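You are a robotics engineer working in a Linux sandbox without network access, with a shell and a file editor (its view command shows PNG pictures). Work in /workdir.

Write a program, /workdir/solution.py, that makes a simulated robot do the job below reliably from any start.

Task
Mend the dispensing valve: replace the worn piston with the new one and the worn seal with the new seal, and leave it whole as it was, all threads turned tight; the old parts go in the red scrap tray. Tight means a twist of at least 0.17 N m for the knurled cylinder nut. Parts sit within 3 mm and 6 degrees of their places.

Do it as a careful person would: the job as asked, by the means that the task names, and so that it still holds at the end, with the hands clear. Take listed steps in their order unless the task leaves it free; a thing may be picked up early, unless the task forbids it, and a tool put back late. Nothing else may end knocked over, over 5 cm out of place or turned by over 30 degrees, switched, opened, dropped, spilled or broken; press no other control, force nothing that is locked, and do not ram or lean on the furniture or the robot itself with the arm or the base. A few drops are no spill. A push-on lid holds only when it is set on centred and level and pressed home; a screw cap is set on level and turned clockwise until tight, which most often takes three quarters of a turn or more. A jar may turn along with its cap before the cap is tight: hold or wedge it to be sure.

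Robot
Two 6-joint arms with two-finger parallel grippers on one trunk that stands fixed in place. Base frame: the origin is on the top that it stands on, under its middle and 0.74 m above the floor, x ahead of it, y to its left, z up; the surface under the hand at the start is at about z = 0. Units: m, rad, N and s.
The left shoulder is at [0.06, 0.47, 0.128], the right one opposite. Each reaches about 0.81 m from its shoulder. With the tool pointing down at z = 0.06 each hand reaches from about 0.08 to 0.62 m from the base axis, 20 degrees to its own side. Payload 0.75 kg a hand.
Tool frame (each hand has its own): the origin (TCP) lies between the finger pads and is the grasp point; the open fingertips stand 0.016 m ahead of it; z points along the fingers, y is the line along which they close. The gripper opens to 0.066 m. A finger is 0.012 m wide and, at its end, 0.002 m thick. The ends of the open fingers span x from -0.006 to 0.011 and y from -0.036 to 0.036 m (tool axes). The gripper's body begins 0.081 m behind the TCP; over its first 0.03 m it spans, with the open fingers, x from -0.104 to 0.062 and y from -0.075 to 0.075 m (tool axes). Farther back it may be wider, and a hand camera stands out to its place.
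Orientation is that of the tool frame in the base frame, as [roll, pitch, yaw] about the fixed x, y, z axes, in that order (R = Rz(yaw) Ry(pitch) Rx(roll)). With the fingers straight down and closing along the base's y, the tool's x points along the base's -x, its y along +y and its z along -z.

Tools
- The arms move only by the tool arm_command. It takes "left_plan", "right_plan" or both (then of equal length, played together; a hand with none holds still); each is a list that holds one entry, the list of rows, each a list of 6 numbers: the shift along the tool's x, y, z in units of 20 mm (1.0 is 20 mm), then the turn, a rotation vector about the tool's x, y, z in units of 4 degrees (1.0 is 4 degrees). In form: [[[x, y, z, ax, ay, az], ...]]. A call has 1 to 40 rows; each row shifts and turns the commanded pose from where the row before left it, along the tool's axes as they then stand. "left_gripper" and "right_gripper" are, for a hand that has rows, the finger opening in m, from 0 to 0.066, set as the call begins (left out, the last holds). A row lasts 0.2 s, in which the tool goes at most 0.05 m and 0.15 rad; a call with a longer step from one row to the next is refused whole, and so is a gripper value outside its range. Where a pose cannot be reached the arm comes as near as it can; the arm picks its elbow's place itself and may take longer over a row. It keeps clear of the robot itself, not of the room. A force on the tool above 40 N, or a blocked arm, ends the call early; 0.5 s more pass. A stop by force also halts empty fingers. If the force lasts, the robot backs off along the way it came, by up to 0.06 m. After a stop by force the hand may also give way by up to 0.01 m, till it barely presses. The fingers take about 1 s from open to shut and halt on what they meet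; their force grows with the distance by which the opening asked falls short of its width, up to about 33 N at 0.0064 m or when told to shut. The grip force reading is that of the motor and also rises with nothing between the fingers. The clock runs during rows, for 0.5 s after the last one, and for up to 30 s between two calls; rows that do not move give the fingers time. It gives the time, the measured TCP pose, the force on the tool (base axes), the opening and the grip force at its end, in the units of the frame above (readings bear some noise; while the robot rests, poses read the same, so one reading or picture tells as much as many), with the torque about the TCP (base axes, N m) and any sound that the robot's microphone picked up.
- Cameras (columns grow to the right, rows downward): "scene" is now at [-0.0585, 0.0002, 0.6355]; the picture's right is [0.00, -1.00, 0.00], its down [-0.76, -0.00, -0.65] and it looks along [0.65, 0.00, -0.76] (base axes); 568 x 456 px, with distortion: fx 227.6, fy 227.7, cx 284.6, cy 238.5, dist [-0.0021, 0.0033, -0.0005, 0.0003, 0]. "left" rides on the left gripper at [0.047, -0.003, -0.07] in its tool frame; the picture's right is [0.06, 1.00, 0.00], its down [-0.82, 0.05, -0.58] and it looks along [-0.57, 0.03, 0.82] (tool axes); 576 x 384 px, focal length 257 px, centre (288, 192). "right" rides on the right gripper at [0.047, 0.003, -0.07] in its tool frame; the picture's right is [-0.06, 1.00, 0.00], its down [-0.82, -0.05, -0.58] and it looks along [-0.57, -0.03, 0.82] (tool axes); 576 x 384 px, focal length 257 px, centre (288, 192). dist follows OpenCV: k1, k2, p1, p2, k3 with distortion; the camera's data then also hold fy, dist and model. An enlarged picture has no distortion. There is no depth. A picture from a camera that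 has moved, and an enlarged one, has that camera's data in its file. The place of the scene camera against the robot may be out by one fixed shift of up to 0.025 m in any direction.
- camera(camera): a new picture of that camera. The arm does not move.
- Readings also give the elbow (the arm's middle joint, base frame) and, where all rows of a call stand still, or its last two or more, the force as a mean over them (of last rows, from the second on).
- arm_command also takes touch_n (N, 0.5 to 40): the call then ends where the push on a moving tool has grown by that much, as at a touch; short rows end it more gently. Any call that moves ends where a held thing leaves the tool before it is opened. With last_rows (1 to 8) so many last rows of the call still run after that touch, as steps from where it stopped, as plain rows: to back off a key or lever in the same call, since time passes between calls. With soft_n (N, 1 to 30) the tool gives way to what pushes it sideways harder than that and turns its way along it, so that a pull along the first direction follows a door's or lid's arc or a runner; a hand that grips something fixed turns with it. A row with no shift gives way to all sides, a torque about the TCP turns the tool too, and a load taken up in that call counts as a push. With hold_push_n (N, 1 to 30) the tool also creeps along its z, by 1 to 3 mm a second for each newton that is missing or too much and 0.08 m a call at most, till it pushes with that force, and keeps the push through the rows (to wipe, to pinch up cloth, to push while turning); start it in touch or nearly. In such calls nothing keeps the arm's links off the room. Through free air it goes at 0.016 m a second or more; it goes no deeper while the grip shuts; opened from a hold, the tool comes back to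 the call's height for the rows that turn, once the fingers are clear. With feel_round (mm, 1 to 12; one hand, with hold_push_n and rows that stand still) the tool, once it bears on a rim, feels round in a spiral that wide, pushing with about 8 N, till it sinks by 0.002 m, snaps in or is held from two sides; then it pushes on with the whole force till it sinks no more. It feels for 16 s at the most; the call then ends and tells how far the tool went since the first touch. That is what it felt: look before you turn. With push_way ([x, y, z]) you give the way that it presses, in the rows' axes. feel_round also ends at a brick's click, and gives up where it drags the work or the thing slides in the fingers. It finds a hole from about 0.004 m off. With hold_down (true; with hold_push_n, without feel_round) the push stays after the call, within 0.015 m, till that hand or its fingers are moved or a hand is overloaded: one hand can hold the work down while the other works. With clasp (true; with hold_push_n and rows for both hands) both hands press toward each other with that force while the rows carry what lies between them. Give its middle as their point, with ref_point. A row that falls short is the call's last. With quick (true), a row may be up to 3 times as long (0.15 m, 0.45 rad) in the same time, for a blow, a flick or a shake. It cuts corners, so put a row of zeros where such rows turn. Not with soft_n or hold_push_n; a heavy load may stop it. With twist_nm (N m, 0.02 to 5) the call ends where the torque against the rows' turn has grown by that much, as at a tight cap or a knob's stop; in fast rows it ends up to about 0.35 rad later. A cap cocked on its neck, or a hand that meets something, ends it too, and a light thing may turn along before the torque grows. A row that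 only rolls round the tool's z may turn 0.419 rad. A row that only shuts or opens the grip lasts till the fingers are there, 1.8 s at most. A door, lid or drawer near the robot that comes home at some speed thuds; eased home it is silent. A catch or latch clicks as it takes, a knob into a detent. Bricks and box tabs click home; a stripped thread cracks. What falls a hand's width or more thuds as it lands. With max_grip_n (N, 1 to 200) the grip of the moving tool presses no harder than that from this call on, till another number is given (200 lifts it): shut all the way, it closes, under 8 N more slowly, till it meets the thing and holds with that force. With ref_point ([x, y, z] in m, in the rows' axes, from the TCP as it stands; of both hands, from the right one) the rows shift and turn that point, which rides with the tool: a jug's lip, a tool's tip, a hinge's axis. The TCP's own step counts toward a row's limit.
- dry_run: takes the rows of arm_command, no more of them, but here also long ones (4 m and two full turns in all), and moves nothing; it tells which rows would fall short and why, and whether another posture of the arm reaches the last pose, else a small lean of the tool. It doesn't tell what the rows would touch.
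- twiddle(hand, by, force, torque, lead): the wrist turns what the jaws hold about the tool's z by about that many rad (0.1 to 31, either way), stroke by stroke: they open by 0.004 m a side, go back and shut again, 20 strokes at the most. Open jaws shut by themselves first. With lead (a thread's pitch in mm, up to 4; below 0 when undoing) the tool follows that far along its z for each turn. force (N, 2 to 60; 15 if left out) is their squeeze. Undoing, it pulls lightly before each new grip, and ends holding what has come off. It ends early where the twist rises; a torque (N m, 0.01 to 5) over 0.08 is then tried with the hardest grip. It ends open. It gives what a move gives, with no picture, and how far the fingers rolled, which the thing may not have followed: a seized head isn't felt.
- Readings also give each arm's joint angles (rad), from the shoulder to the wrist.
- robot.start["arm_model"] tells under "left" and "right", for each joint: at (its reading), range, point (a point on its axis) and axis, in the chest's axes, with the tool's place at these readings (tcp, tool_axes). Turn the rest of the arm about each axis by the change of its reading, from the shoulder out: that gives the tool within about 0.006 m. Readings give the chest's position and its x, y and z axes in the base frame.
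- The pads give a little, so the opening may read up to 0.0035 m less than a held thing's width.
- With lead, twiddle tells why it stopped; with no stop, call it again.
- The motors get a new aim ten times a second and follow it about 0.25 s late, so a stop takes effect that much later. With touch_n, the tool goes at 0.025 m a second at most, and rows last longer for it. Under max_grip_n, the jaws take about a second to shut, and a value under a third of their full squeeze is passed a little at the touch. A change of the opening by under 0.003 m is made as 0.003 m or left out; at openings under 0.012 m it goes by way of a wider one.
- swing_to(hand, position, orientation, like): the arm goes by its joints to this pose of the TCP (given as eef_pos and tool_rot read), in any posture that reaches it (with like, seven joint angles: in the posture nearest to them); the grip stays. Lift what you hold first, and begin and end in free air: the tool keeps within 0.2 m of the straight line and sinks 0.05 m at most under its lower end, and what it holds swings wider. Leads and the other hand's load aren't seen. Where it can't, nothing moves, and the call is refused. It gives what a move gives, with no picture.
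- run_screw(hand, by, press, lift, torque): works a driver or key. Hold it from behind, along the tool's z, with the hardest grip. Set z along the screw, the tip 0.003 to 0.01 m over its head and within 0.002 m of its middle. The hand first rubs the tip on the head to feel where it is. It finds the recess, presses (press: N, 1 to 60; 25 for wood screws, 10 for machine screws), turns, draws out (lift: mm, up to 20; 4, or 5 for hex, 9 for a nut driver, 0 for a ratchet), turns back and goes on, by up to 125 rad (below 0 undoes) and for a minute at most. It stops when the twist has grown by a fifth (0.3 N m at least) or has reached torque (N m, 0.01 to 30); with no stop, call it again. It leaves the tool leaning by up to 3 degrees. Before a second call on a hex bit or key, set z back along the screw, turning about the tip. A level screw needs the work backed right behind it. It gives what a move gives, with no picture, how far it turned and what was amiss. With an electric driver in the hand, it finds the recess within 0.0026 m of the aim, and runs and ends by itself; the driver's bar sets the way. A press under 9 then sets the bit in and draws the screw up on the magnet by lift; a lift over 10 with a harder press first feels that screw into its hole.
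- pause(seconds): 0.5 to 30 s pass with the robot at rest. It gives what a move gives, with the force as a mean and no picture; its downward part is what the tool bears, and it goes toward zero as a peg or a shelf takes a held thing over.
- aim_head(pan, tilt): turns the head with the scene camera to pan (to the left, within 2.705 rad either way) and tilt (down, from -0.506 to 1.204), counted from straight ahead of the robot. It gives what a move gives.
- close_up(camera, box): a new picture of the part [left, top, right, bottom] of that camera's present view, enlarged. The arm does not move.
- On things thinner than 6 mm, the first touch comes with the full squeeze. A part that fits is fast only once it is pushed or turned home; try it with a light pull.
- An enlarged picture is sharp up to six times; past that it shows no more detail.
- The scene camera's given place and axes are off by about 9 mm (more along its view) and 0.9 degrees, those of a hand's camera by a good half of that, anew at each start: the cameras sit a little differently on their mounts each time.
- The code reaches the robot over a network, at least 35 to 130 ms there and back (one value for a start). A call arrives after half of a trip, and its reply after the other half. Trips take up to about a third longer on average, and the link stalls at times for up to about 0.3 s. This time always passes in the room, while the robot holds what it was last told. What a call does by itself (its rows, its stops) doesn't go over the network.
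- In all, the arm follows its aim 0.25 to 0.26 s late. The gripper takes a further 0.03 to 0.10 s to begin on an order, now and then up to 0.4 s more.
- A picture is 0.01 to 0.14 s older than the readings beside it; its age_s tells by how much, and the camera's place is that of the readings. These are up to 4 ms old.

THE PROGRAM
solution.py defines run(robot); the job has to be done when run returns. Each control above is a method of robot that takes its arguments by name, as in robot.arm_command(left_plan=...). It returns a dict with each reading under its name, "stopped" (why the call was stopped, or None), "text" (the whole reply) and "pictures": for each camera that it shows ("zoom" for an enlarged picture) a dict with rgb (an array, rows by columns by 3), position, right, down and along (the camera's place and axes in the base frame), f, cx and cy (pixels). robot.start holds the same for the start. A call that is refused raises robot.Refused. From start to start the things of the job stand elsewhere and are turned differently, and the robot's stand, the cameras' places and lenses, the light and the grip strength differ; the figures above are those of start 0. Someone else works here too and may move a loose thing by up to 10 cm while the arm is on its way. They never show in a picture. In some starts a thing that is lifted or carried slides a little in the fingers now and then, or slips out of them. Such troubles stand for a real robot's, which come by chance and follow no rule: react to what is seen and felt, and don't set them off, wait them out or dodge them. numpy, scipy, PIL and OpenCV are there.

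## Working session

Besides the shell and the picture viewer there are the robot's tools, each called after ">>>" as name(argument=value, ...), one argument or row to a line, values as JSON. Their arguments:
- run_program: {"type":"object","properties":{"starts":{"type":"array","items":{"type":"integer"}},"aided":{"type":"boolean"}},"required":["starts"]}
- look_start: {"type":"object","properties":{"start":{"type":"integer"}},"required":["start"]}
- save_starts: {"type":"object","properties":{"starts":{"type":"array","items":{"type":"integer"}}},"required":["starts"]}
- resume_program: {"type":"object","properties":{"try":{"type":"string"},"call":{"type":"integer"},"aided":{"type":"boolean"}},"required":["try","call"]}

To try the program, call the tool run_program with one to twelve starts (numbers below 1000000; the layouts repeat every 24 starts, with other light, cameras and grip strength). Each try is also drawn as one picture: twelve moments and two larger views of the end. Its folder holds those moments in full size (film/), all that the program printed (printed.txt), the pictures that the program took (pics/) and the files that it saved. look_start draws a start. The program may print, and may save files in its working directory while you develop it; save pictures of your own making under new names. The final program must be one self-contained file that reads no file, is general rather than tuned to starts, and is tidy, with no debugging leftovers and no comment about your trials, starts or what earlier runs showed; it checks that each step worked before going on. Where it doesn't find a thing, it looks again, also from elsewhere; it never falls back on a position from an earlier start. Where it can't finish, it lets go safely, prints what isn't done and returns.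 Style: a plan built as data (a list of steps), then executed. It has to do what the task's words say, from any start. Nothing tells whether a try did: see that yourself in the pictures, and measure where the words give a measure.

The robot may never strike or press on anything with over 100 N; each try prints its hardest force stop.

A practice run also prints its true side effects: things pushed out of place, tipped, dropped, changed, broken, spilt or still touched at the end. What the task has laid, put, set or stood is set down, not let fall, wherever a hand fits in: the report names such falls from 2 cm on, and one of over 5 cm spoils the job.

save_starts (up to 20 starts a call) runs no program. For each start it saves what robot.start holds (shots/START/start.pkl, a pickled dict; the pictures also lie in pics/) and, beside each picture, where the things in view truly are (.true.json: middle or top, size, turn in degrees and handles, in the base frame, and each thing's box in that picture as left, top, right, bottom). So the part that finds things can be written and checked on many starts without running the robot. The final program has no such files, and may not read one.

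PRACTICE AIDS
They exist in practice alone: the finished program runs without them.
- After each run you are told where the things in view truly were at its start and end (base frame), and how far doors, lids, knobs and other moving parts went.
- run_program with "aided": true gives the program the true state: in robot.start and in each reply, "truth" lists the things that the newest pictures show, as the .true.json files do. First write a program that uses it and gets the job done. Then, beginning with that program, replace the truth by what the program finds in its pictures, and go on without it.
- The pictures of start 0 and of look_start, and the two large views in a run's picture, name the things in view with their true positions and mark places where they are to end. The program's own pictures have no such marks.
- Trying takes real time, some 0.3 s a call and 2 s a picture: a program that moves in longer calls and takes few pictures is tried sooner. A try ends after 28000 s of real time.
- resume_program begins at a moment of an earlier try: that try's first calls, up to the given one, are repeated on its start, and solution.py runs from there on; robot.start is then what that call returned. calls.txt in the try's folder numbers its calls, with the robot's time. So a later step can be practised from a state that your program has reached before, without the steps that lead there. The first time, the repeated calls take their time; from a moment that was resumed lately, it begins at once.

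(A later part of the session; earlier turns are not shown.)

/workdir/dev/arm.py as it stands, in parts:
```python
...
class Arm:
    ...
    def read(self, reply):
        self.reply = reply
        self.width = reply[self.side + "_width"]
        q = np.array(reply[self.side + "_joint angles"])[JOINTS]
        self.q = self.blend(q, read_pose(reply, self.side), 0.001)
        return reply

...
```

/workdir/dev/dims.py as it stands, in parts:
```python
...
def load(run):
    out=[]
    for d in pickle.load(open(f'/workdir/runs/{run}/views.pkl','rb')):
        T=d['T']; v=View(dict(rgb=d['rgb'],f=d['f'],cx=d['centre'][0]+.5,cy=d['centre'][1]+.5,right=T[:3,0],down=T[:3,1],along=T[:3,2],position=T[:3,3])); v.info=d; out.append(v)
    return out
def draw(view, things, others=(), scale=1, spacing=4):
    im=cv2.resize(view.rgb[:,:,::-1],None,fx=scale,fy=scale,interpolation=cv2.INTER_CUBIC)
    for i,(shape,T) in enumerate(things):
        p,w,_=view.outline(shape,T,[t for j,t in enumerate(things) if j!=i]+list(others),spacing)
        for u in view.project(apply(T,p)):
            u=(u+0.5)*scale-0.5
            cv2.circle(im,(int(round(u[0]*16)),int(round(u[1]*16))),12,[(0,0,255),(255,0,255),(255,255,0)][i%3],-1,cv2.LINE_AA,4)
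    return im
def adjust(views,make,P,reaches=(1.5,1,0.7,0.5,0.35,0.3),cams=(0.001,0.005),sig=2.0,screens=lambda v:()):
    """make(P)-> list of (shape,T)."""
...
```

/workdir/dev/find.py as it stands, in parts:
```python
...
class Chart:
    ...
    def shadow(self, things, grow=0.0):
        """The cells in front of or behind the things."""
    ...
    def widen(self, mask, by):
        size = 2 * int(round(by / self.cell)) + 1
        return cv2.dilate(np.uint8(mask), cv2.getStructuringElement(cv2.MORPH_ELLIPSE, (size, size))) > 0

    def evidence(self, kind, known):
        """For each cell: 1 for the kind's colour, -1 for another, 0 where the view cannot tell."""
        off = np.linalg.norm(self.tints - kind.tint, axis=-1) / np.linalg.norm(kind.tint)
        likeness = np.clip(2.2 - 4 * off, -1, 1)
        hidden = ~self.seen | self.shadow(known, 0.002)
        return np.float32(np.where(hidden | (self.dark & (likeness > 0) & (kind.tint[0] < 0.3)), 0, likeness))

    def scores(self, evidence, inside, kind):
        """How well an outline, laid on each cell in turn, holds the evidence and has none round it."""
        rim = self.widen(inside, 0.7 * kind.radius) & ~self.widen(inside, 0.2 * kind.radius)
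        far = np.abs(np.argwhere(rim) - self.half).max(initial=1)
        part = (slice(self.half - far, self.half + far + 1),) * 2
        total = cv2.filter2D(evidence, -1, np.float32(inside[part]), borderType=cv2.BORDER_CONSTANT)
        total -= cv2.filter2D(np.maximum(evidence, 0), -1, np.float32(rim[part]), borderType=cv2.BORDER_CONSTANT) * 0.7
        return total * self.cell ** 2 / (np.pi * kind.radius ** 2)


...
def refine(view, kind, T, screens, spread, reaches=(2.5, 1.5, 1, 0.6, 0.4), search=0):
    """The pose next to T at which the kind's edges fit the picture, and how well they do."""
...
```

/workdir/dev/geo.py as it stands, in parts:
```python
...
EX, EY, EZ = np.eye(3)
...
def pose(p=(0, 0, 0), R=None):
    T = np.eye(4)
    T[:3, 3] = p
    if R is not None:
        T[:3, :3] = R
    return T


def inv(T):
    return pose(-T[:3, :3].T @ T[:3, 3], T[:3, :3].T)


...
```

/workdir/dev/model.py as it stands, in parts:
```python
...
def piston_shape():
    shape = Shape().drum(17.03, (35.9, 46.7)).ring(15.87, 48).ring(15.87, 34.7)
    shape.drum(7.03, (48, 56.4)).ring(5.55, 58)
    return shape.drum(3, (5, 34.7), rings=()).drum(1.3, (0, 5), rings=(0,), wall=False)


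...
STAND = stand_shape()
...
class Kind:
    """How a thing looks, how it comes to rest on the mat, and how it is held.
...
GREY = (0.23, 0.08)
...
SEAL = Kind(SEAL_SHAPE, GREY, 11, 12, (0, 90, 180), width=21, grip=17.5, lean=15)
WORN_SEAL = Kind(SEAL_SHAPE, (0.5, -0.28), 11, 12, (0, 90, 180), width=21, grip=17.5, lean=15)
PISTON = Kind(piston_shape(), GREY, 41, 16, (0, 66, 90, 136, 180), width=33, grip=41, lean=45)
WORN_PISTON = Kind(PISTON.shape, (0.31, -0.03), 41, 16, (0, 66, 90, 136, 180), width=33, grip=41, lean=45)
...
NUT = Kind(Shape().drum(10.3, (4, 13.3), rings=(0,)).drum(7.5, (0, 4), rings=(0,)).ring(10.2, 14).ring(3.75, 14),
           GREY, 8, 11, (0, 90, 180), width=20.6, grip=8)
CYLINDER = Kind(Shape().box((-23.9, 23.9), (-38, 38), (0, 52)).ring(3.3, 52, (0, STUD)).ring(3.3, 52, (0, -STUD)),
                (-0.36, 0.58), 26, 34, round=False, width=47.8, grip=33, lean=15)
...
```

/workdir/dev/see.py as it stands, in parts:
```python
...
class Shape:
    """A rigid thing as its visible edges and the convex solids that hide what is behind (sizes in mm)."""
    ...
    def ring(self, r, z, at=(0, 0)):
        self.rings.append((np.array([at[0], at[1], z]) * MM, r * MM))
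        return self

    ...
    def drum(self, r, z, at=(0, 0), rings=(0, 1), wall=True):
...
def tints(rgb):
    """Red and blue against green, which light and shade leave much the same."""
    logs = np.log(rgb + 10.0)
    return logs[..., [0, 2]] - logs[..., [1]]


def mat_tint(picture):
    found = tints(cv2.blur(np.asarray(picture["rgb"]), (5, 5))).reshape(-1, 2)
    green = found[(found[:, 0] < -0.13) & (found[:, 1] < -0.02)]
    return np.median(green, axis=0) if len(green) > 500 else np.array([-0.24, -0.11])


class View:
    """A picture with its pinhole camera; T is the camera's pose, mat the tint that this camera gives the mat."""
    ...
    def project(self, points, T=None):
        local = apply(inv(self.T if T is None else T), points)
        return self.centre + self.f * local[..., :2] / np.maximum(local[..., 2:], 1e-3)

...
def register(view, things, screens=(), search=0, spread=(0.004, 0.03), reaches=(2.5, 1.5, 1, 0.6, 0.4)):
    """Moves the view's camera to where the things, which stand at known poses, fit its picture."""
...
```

View /workdir/pics/a.png

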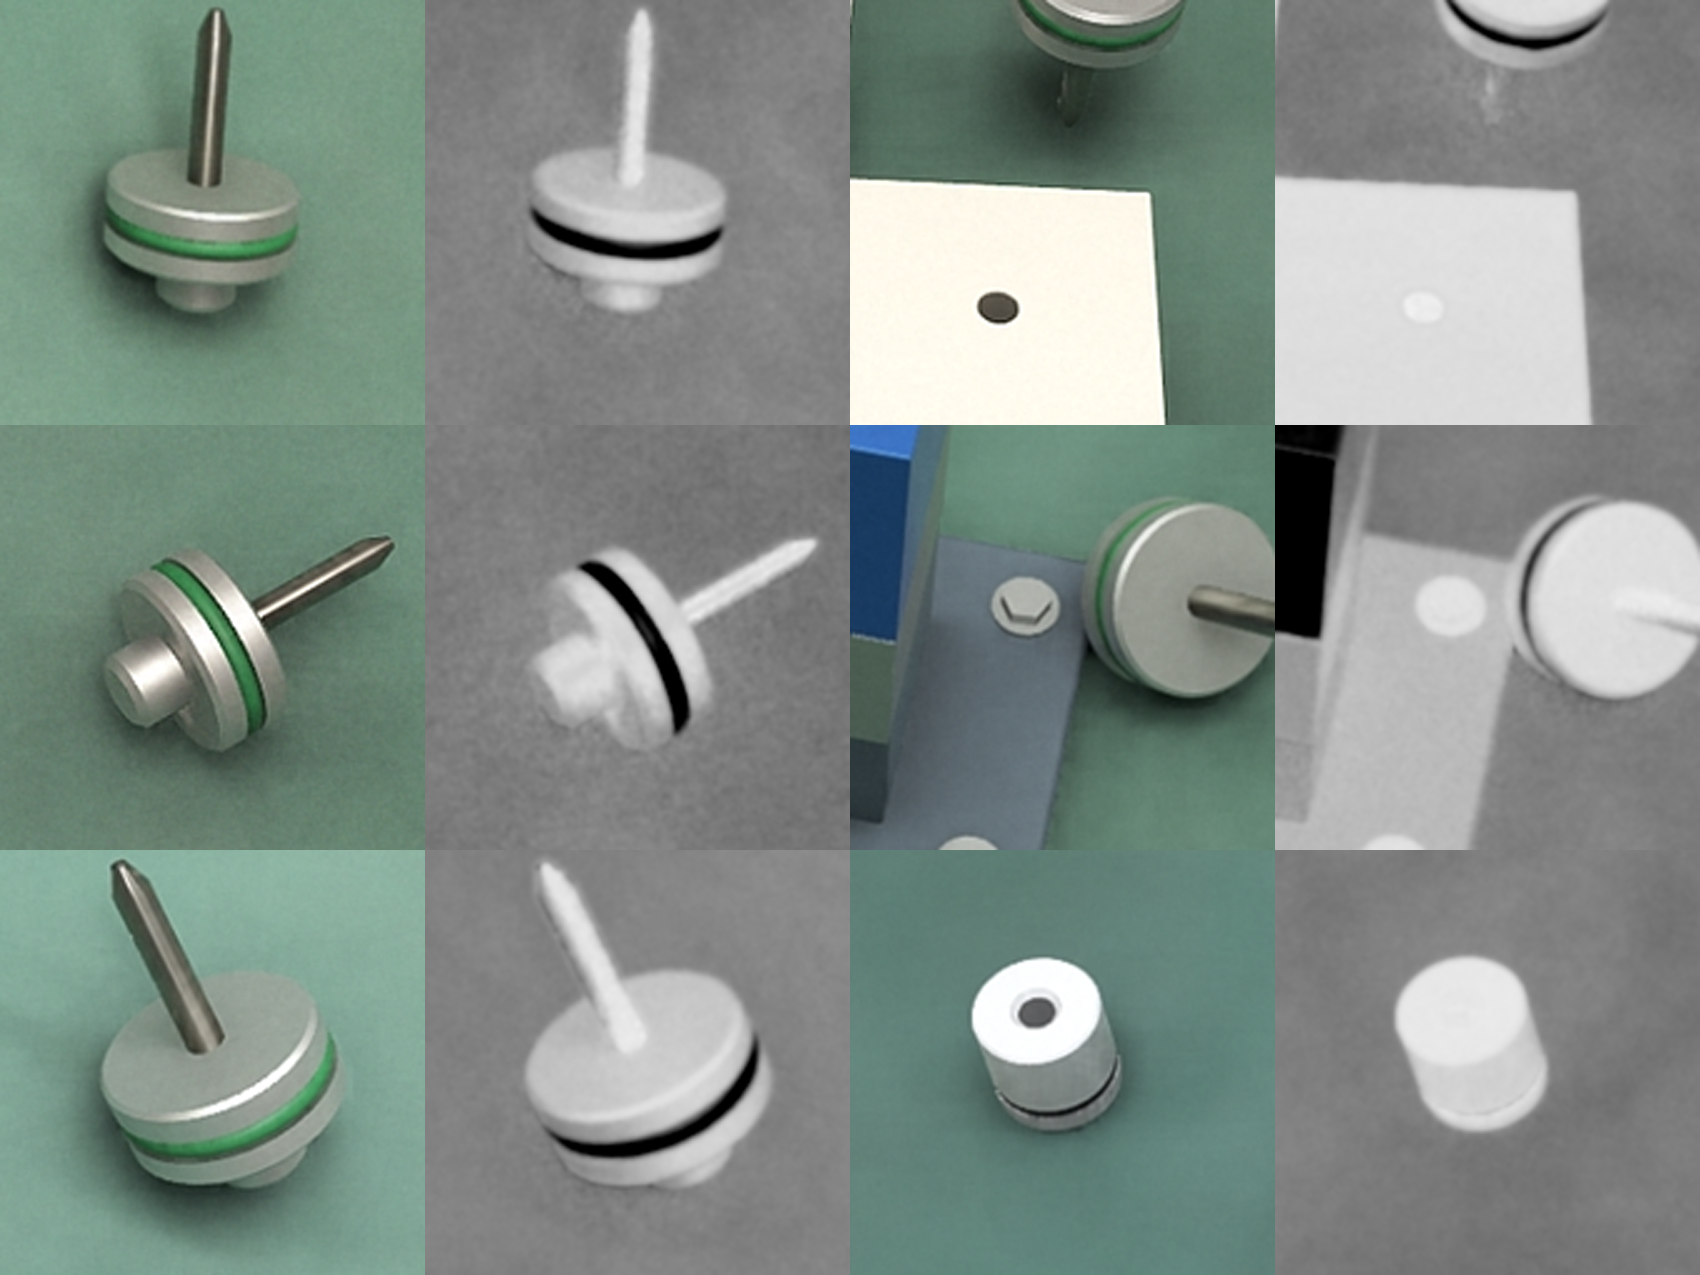

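```bash
cd /workdir/dev; python3 - <<'E'
s=open('find.py').read()
s=s.replace('''        off = np.linalg.norm(self.tints - kind.tint, axis=-1) / np.linalg.norm(kind.tint)
        likeness = np.clip(2.2 - 4 * off, -1, 1)
        hidden = ~self.seen | self.shadow(known, 0.002)
        return np.float32(np.where(hidden | (self.dark & (likeness > 0) & (kind.tint[0] < 0.3)), 0, likeness))
''','''        along, across = np.moveaxis(self.tints @ np.c_[kind.tint, kind.tint[::-1] * [1, -1]] / (kind.tint @ kind.tint), -1, 0)
        likeness = np.clip(5 * np.min([along - 0.4, 2.2 - along, 0.2 + 0.5 * along - np.abs(across)], axis=0), -1, 1)
        o_ring = (self.tints[..., 0] < -0.12) & (self.tints[..., 1] < 0)
        return np.float32(np.where(~self.seen | self.shadow(known, 0.002) | o_ring, 0, likeness))
''')
s=s.replace("borderType=cv2.BORDER_CONSTANT) * 0.7","borderType=cv2.BORDER_CONSTANT)")
s=s.replace("rim = self.widen(inside, 0.7 * kind.radius) & ~self.widen(inside, 0.2 * kind.radius)","rim = self.widen(inside, 0.9 * kind.radius) & ~self.widen(inside, 0.25 * kind.radius)")
open('find.py','w').write(s)
s=open('model.py').read()
s=s.replace("PISTON = Kind(piston_shape(), GREY,","PISTON = Kind(piston_shape(), (0.18, 0.05),")
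s=s.replace(".ring(15.87, 48).ring(15.87, 34.7)",".ring(15.87, 48).ring(17.03, 39).ring(17.03, 42.5)")
open('model.py','w').write(s)
E
python3 t13.py | grep -v "^   t" | cut -c1-130
```

```text
start 0 mat [-0.23 -0.14] share 0.65 [  0.72 -14.21 -14.89  -0.49  -7.26   0.6 ]
  red scrap tray 1 rank 0 4 [  0. 265.  14.]
     guess tilt 1 score 1.25 share 0.70 n 178 colour 0.75 judged 1.00 sure 0.70 [ -0.23 261.95  13.96]
  holder 50 rank 0 9 [ 100. -135.   19.]
     guess tilt 0 score 1.43 share 1.00 n 30 colour 0.95 judged 1.00 sure 1.00 [ 100.53 -135.14   18.99]
  new piston 29 rank 10 11 [-106. -257.   24.]
     guess tilt 90 score 0.71 share 0.48 n 217 colour 0.59 judged 0.90 sure 0.48 [-114.76 -257.77   17.02]
     guess tilt 136 score 0.69 share 0.65 n 188 colour 0.58 judged 0.90 sure 0.59 [-114.29 -258.17   15.94]
  new seal 33 rank 9 199 [100.   5.  11.]
start 5 mat [-0.22 -0.11] share 0.71 [  4.88   6.39 -19.9  -19.31   6.77 -12.49]
  red scrap tray 1 rank 0 4 [  0. 265.  14.]
     guess tilt 1 score 1.28 share 0.75 n 204 colour 0.78 judged 1.00 sure 0.75 [ -0.3  264.74  13.82]
  holder 70 rank 0 4 [ 100. -135.   19.]
     guess tilt 0 score 1.14 share 1.00 n 34 colour 0.92 judged 1.00 sure 1.00 [  99.83 -134.83   18.99]
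  new piston 27 rank 0 19 [ 181. -157.   29.]
     guess tilt 136 score 1.27 share 0.49 n 114 colour 0.78 judged 0.94 sure 0.49 [ 205.01 -161.61   15.97]
     guess tilt 66 score 1.23 share 0.35 n 188 colour 0.75 judged 0.95 sure 0.33 [ 203.79 -161.28   17.87]
     guess tilt 0 score 1.15 share 0.75 n 211 colour 0.63 judged 0.95 sure 0.61 [ 180.67 -157.09   40.96]
     guess tilt 90 score 1.14 share 0.35 n 146 colour 0.68 judged 0.94 sure 0.28 [ 204.82 -162.2    17.02]
     guess tilt 180 score 1.06 share 0.45 n 148 colour 0.60 judged 0.94 sure 0.32 [ 204.38 -162.1    15.4 ]
  new seal 27 rank 0 3 [-105.   41.   11.]
     guess tilt 0 score 1.29 share 0.47 n 81 colour 0.97 judged 1.00 sure 0.47 [-104.78   41.12   11.  ]
     guess tilt 180 score 1.29 share 0.55 n 67 colour 0.97 judged 1.00 sure 0.55 [-104.85   41.13   11.  ]
     guess tilt 90 score 1.18 share 0.36 n 67 colour 0.81 judged 1.00 sure 0.30 [-104.65   41.18   10.54]
start 6 mat [-0.2  -0.13] share 0.70 [  8.89  12.3  -24.54  -6.09  -4.41  -5.62]
  red scrap tray 1 rank 0 4 [  0. 265.  14.]
     guess tilt 1 score 1.27 share 0.76 n 188 colour 0.77 judged 1.00 sure 0.76 [ -0.38 264.68  13.83]
  holder 67 rank 1 5 [ 100. -135.   19.]
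     guess tilt 0 score 0.59 share 0.97 n 30 colour 0.92 judged 1.00 sure 0.97 [  99.87 -135.14   18.99]
  new piston 27 rank 16 13 [-121. -100.   17.]
     guess tilt 90 score 0.53 share 0.63 n 236 colour 0.51 judged 0.89 sure 0.57 [-127.21  -89.94   16.99]
     guess tilt 136 score 0.49 share 0.39 n 195 colour 0.42 judged 0.90 sure 0.26 [-126.95  -89.85   15.95]
     guess tilt 66 score 0.40 share 0.40 n 234 colour 0.33 judged 0.90 sure 0.17 [-126.95  -90.63   17.85]
  new seal 38 rank 2 8 [112.   4.  11.]
     guess tilt 0 score 0.50 share 0.67 n 27 colour 0.99 judged 0.28 sure 0.47 [111.95   3.74  11.  ]
     guess tilt 180 score 0.50 share 0.72 n 18 colour 0.99 judged 0.28 sure 0.51 [111.94   3.7   11.  ]
     guess tilt 90 score 0.49 share 0.76 n 17 colour 0.98 judged 0.28 sure 0.53 [112.12   3.4   10.55]
start 9 mat [-0.26 -0.12] share 0.68 [-13.32   1.82 -22.01  -2.64  -3.24  -7.74]
  red scrap tray 1 rank 0 4 [  0. 265.  14.]
     guess tilt 1 score 1.25 share 0.70 n 206 colour 0.74 judged 1.00 sure 0.70 [ -0.18 261.62  13.95]
  holder 31 rank 0 4 [ 100. -135.   19.]
     guess tilt 0 score 1.03 share 1.00 n 34 colour 0.95 judged 1.00 sure 1.00 [  99.58 -135.     19.  ]
  new piston 26 rank 0 5 [ 25. -87.  24.]
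     guess tilt 136 score 1.14 share 0.80 n 166 colour 0.83 judged 0.94 sure 0.80 [ 30.64 -81.08  15.93]
     guess tilt 66 score 1.12 share 0.26 n 230 colour 0.87 judged 0.88 sure 0.25 [ 29.35 -82.31  17.85]
     guess tilt 180 score 1.06 share 0.23 n 166 colour 0.69 judged 0.96 sure 0.20 [ 31.07 -82.64  15.39]
     guess tilt 90 score 1.06 share 0.22 n 203 colour 0.86 judged 0.86 sure 0.19 [ 30.02 -81.8   17.02]
     guess tilt 0 score 1.03 share 0.22 n 246 colour 0.69 judged 0.92 sure 0.18 [ 13.78 -80.65  41.01]
  new seal 32 rank 0 2 [-28. 102.  11.]
     guess tilt 0 score 1.42 share 0.51 n 76 colour 0.97 judged 1.00 sure 0.51 [-27.66 102.51  11.  ]
     guess tilt 180 score 1.42 share 0.56 n 63 colour 0.97 judged 1.00 sure 0.56 [-27.72 102.48  11.  ]
     guess tilt 90 score 1.38 share 0.41 n 63 colour 0.88 judged 1.00 sure 0.39 [-27.64 102.24  10.55]
start 13 mat [-0.24 -0.1 ] share 0.73 [ -6.5   12.2  -13.17  10.99  -0.45 -18.78]
  red scrap tray 1 rank 0 4 [  0. 265.  14.]
     guess tilt 1 score 1.30 share 0.69 n 210 colour 0.75 judged 1.00 sure 0.69 [ -0.34 261.77  13.95]
  holder 66 rank 0 4 [ 100. -135.   19.]
     guess tilt 0 score 1.40 share 1.00 n 33 colour 0.94 judged 1.00 sure 1.00 [  99.62 -135.08   18.99]
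  new piston 31 rank 3 7 [-126. -157.   25.]
     guess tilt 136 score 0.80 share 0.69 n 227 colour 0.64 judged 0.93 sure 0.69 [-130.39 -164.22   15.94]
     guess tilt 66 score 0.80 share 0.34 n 272 colour 0.67 judged 0.92 sure 0.34 [-131.18 -164.06   17.85]
     guess tilt 90 score 0.70 share 0.32 n 278 colour 0.63 judged 0.94 sure 0.24 [-129.17 -162.86   17.03]
     guess tilt 180 score 0.62 share 0.23 n 193 colour 0.51 judged 0.93 sure 0.12 [-129.36 -163.47   15.39]
  new seal 36 rank 0 2 [ -82. -261.   11.]
     guess tilt 0 score 1.39 share 0.44 n 82 colour 0.97 judged 1.00 sure 0.44 [ -81.88 -261.1    11.  ]
     guess tilt 180 score 1.39 share 0.52 n 69 colour 0.97 judged 1.00 sure 0.52 [ -81.92 -261.09   11.  ]
     guess tilt 90 score 1.31 share 0.33 n 69 colour 0.85 judged 1.00 sure 0.30 [ -81.6  -260.84   10.54]
start 18 mat [-0.27 -0.05] share 0.66 [ 16.56 -11.67 -17.8    9.56  16.07 -15.25]
  red scrap tray 1 rank 0 4 [  0. 265.  14.]
     guess tilt 1 score 1.25 share 0.65 n 218 colour 0.75 judged 1.00 sure 0.65 [ -0.19 261.85  13.94]
  holder 64 rank 0 4 [ 100. -135.   19.]
     guess tilt 0 score 1.36 share 0.97 n 34 colour 0.96 judged 1.00 sure 0.97 [  99.61 -135.16   18.99]
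  new piston 31 rank 0 19 [ 184. -145.   29.]
     guess tilt 136 score 1.28 share 0.34 n 151 colour 0.78 judged 0.95 sure 0.34 [ 206.93 -148.44   15.97]
     guess tilt 66 score 1.26 share 0.27 n 203 colour 0.77 judged 0.95 sure 0.26 [ 206.05 -147.5    17.86]
     guess tilt 0 score 1.18 share 0.70 n 230 colour 0.67 judged 0.95 sure 0.60 [ 183.3  -144.68   40.96]
     guess tilt 90 score 1.14 share 0.34 n 159 colour 0.71 judged 0.95 sure 0.27 [ 207.2  -148.76   17.02]
     guess tilt 180 score 1.07 share 0.40 n 159 colour 0.64 judged 0.95 sure 0.28 [ 206.45 -148.41   15.4 ]
  new seal 28 rank 0 3 [ 43. 119.  11.]
     guess tilt 0 score 1.57 share 0.51 n 75 colour 0.98 judged 1.00 sure 0.51 [ 42.63 118.92  11.  ]
     guess tilt 180 score 1.57 share 0.55 n 62 colour 0.98 judged 1.00 sure 0.55 [ 42.65 118.84  11.  ]
     guess tilt 90 score 1.53 share 0.40 n 62 colour 0.90 judged 1.00 sure 0.38 [ 42.46 119.42  10.54]
```

View /workdir/pics/a.png

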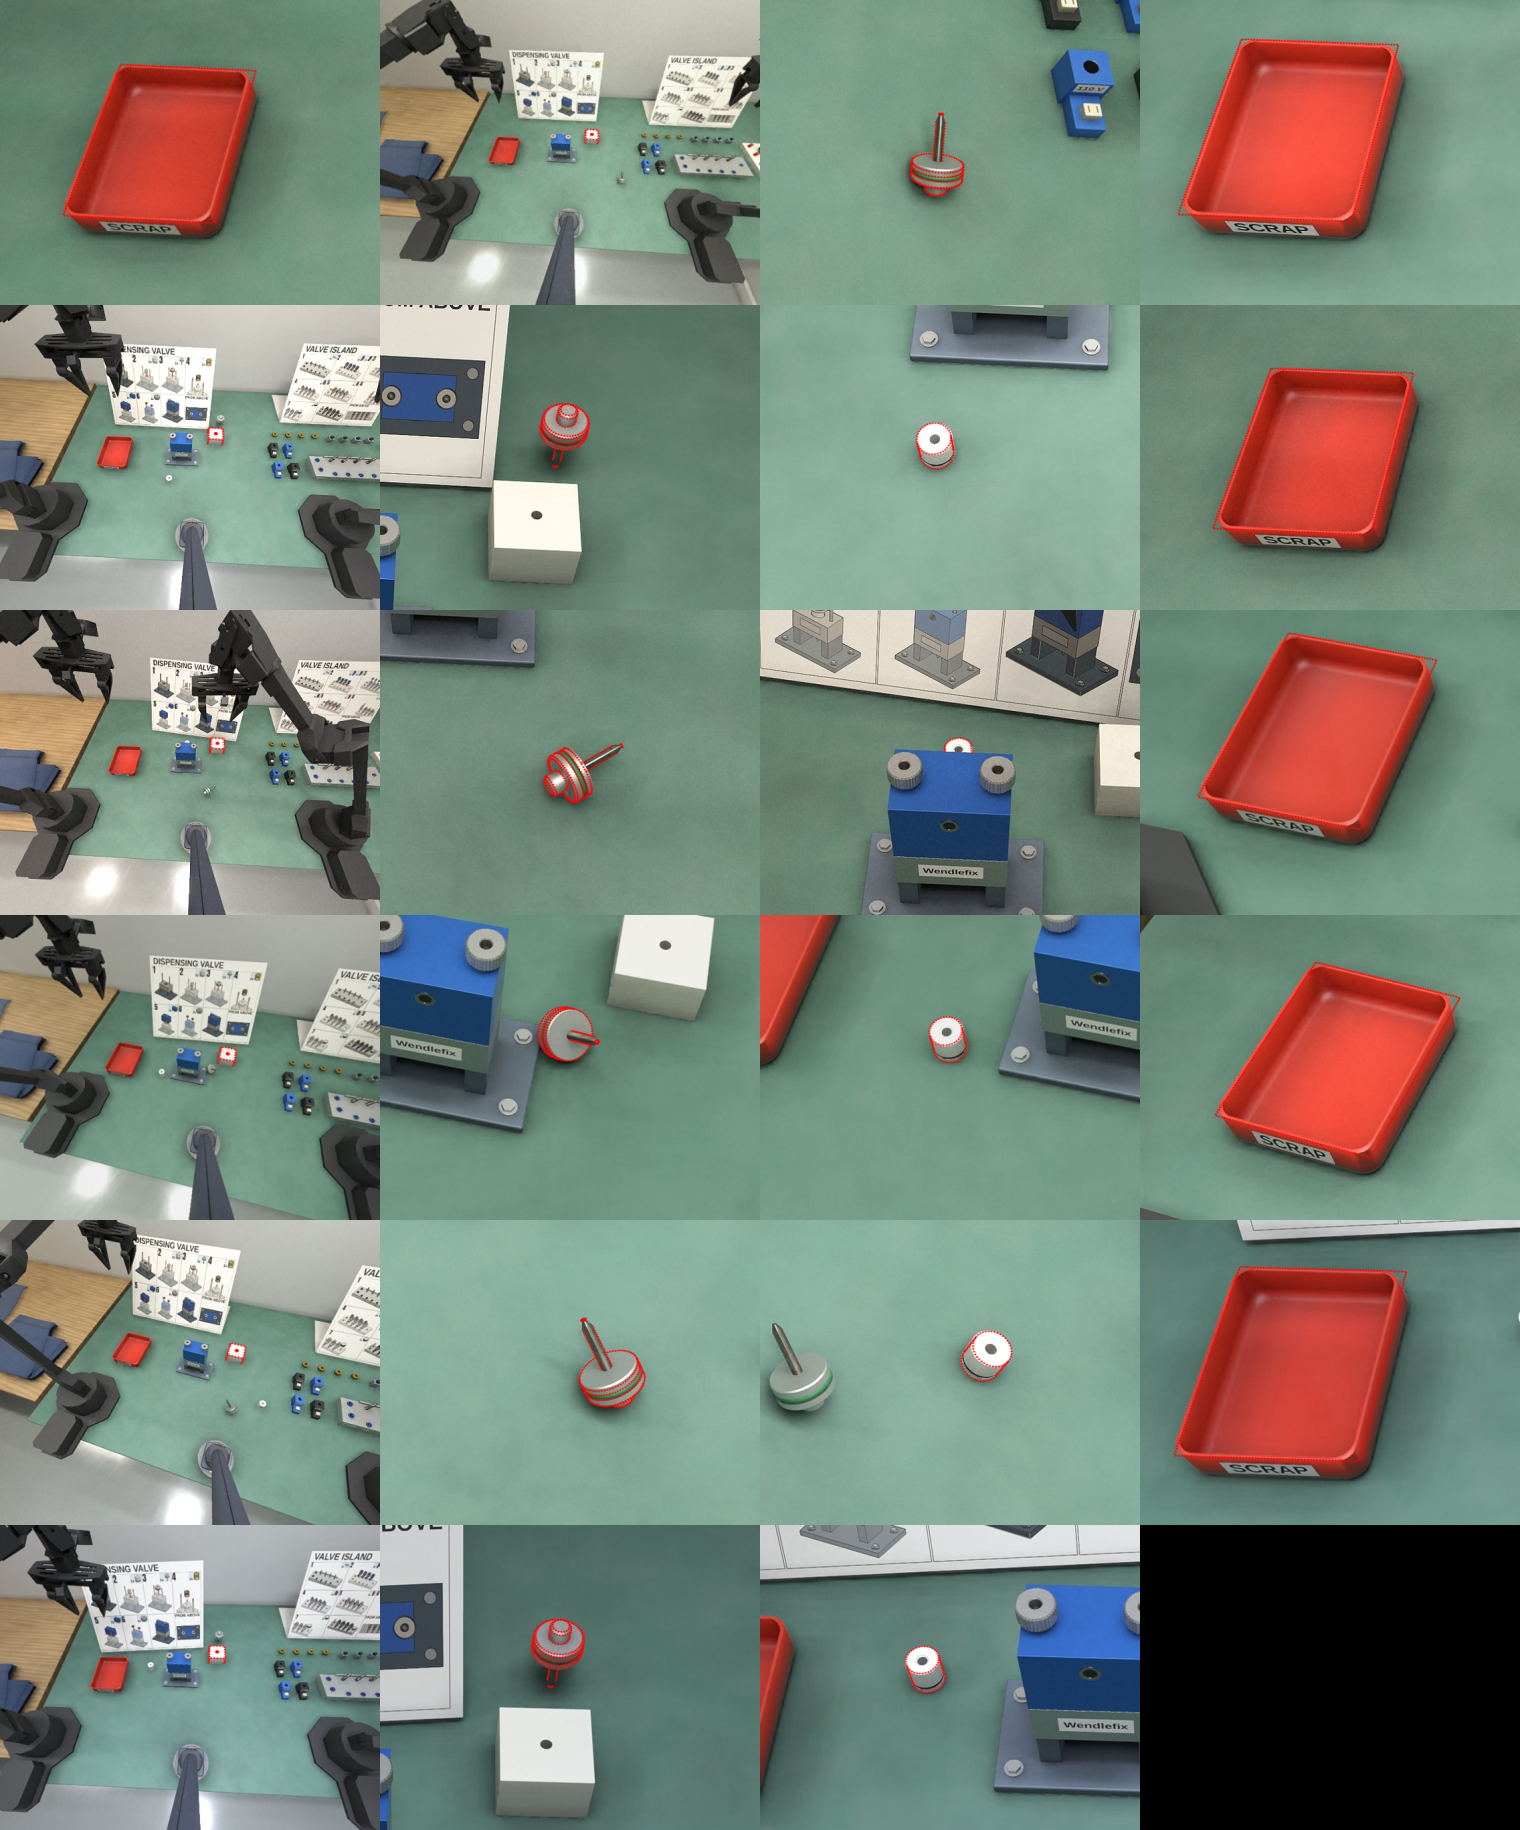

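```bash
cd /workdir/dev; cat > t15.py <<'E'
from dims import *
import find
from find import *
find.log=lambda *a:0
views=[]
for s in (5,9,13,18):
    d=pickle.load(open(f'../runs/017_start{s}/scene.pkl','rb')); tr=d['truth']
    V=pose(np.array(tr['blue air cylinder']['centre'])*[1,1,0])
    mat=mat_tint(d['wide']); z=View(d['blue air cylinder'],mat=mat); z.T=inv(V)@z.T; T0=z.T
    valve=[(STAND,np.eye(4)),(CYLINDER.shape,pose([0,0,.072])),(NUT.shape,pose([0,.029,.124])),(NUT.shape,pose([0,-.029,.124]))]
    m=register(z,valve,(),0.04,(0.02,0.016),(5,4,3,2,1.5,1,0.7))
    v=View(d['new seal'],mat=mat); v.T=z.T@inv(T0)@inv(V)@v.T
    p=np.array(tr['new seal']['centre'])-V[:3,3]
    T,m=refine(v,SEAL,pose(p*[1,1,0]),[],[.004,.004,.0001,.001,.001,.001]); v.T=inv(T)@v.T; views.append(v)
def make(P): return [(Shape().drum(P['r'],(6,21),rings=()).ring(P['rt'],22).ring(P['rh'],P['zh']).ring(P['r']+.05,P['z1']).ring(P['r']+.05,P['z2']).drum(P['rb'],(0.5,2.5),rings=()).ring(P['rb']+.05,P['z0']),np.eye(4))]
P=adjust(views,make,dict(r=10.5,rt=10,rh=3.2,zh=21,z1=6,z2=4,rb=10.8,z0=.5),reaches=(1,.7,.7,.5,.5),cams=(.0005,.0005))
ims=[]
for v in views:
    c=np.int32(v.project(EZ*.011)*8); ims.append(draw(v,make(P),scale=8)[c[1]-330:c[1]+330,c[0]-330:c[0]+330])
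cv2.imwrite('../pics/a.png',np.vstack([np.hstack(ims[:2]),np.hstack(ims[2:])]))
E
python3 t15.py
```

```text
share 0.95 r 10.97(0.04), rt 11.02(0.04), rh 3.13(0.06), zh 21.35(0.18), z1 7.83(0.19), z2 5.60(0.19), rb 11.04(0.08), z0 1.98(0.23)
```

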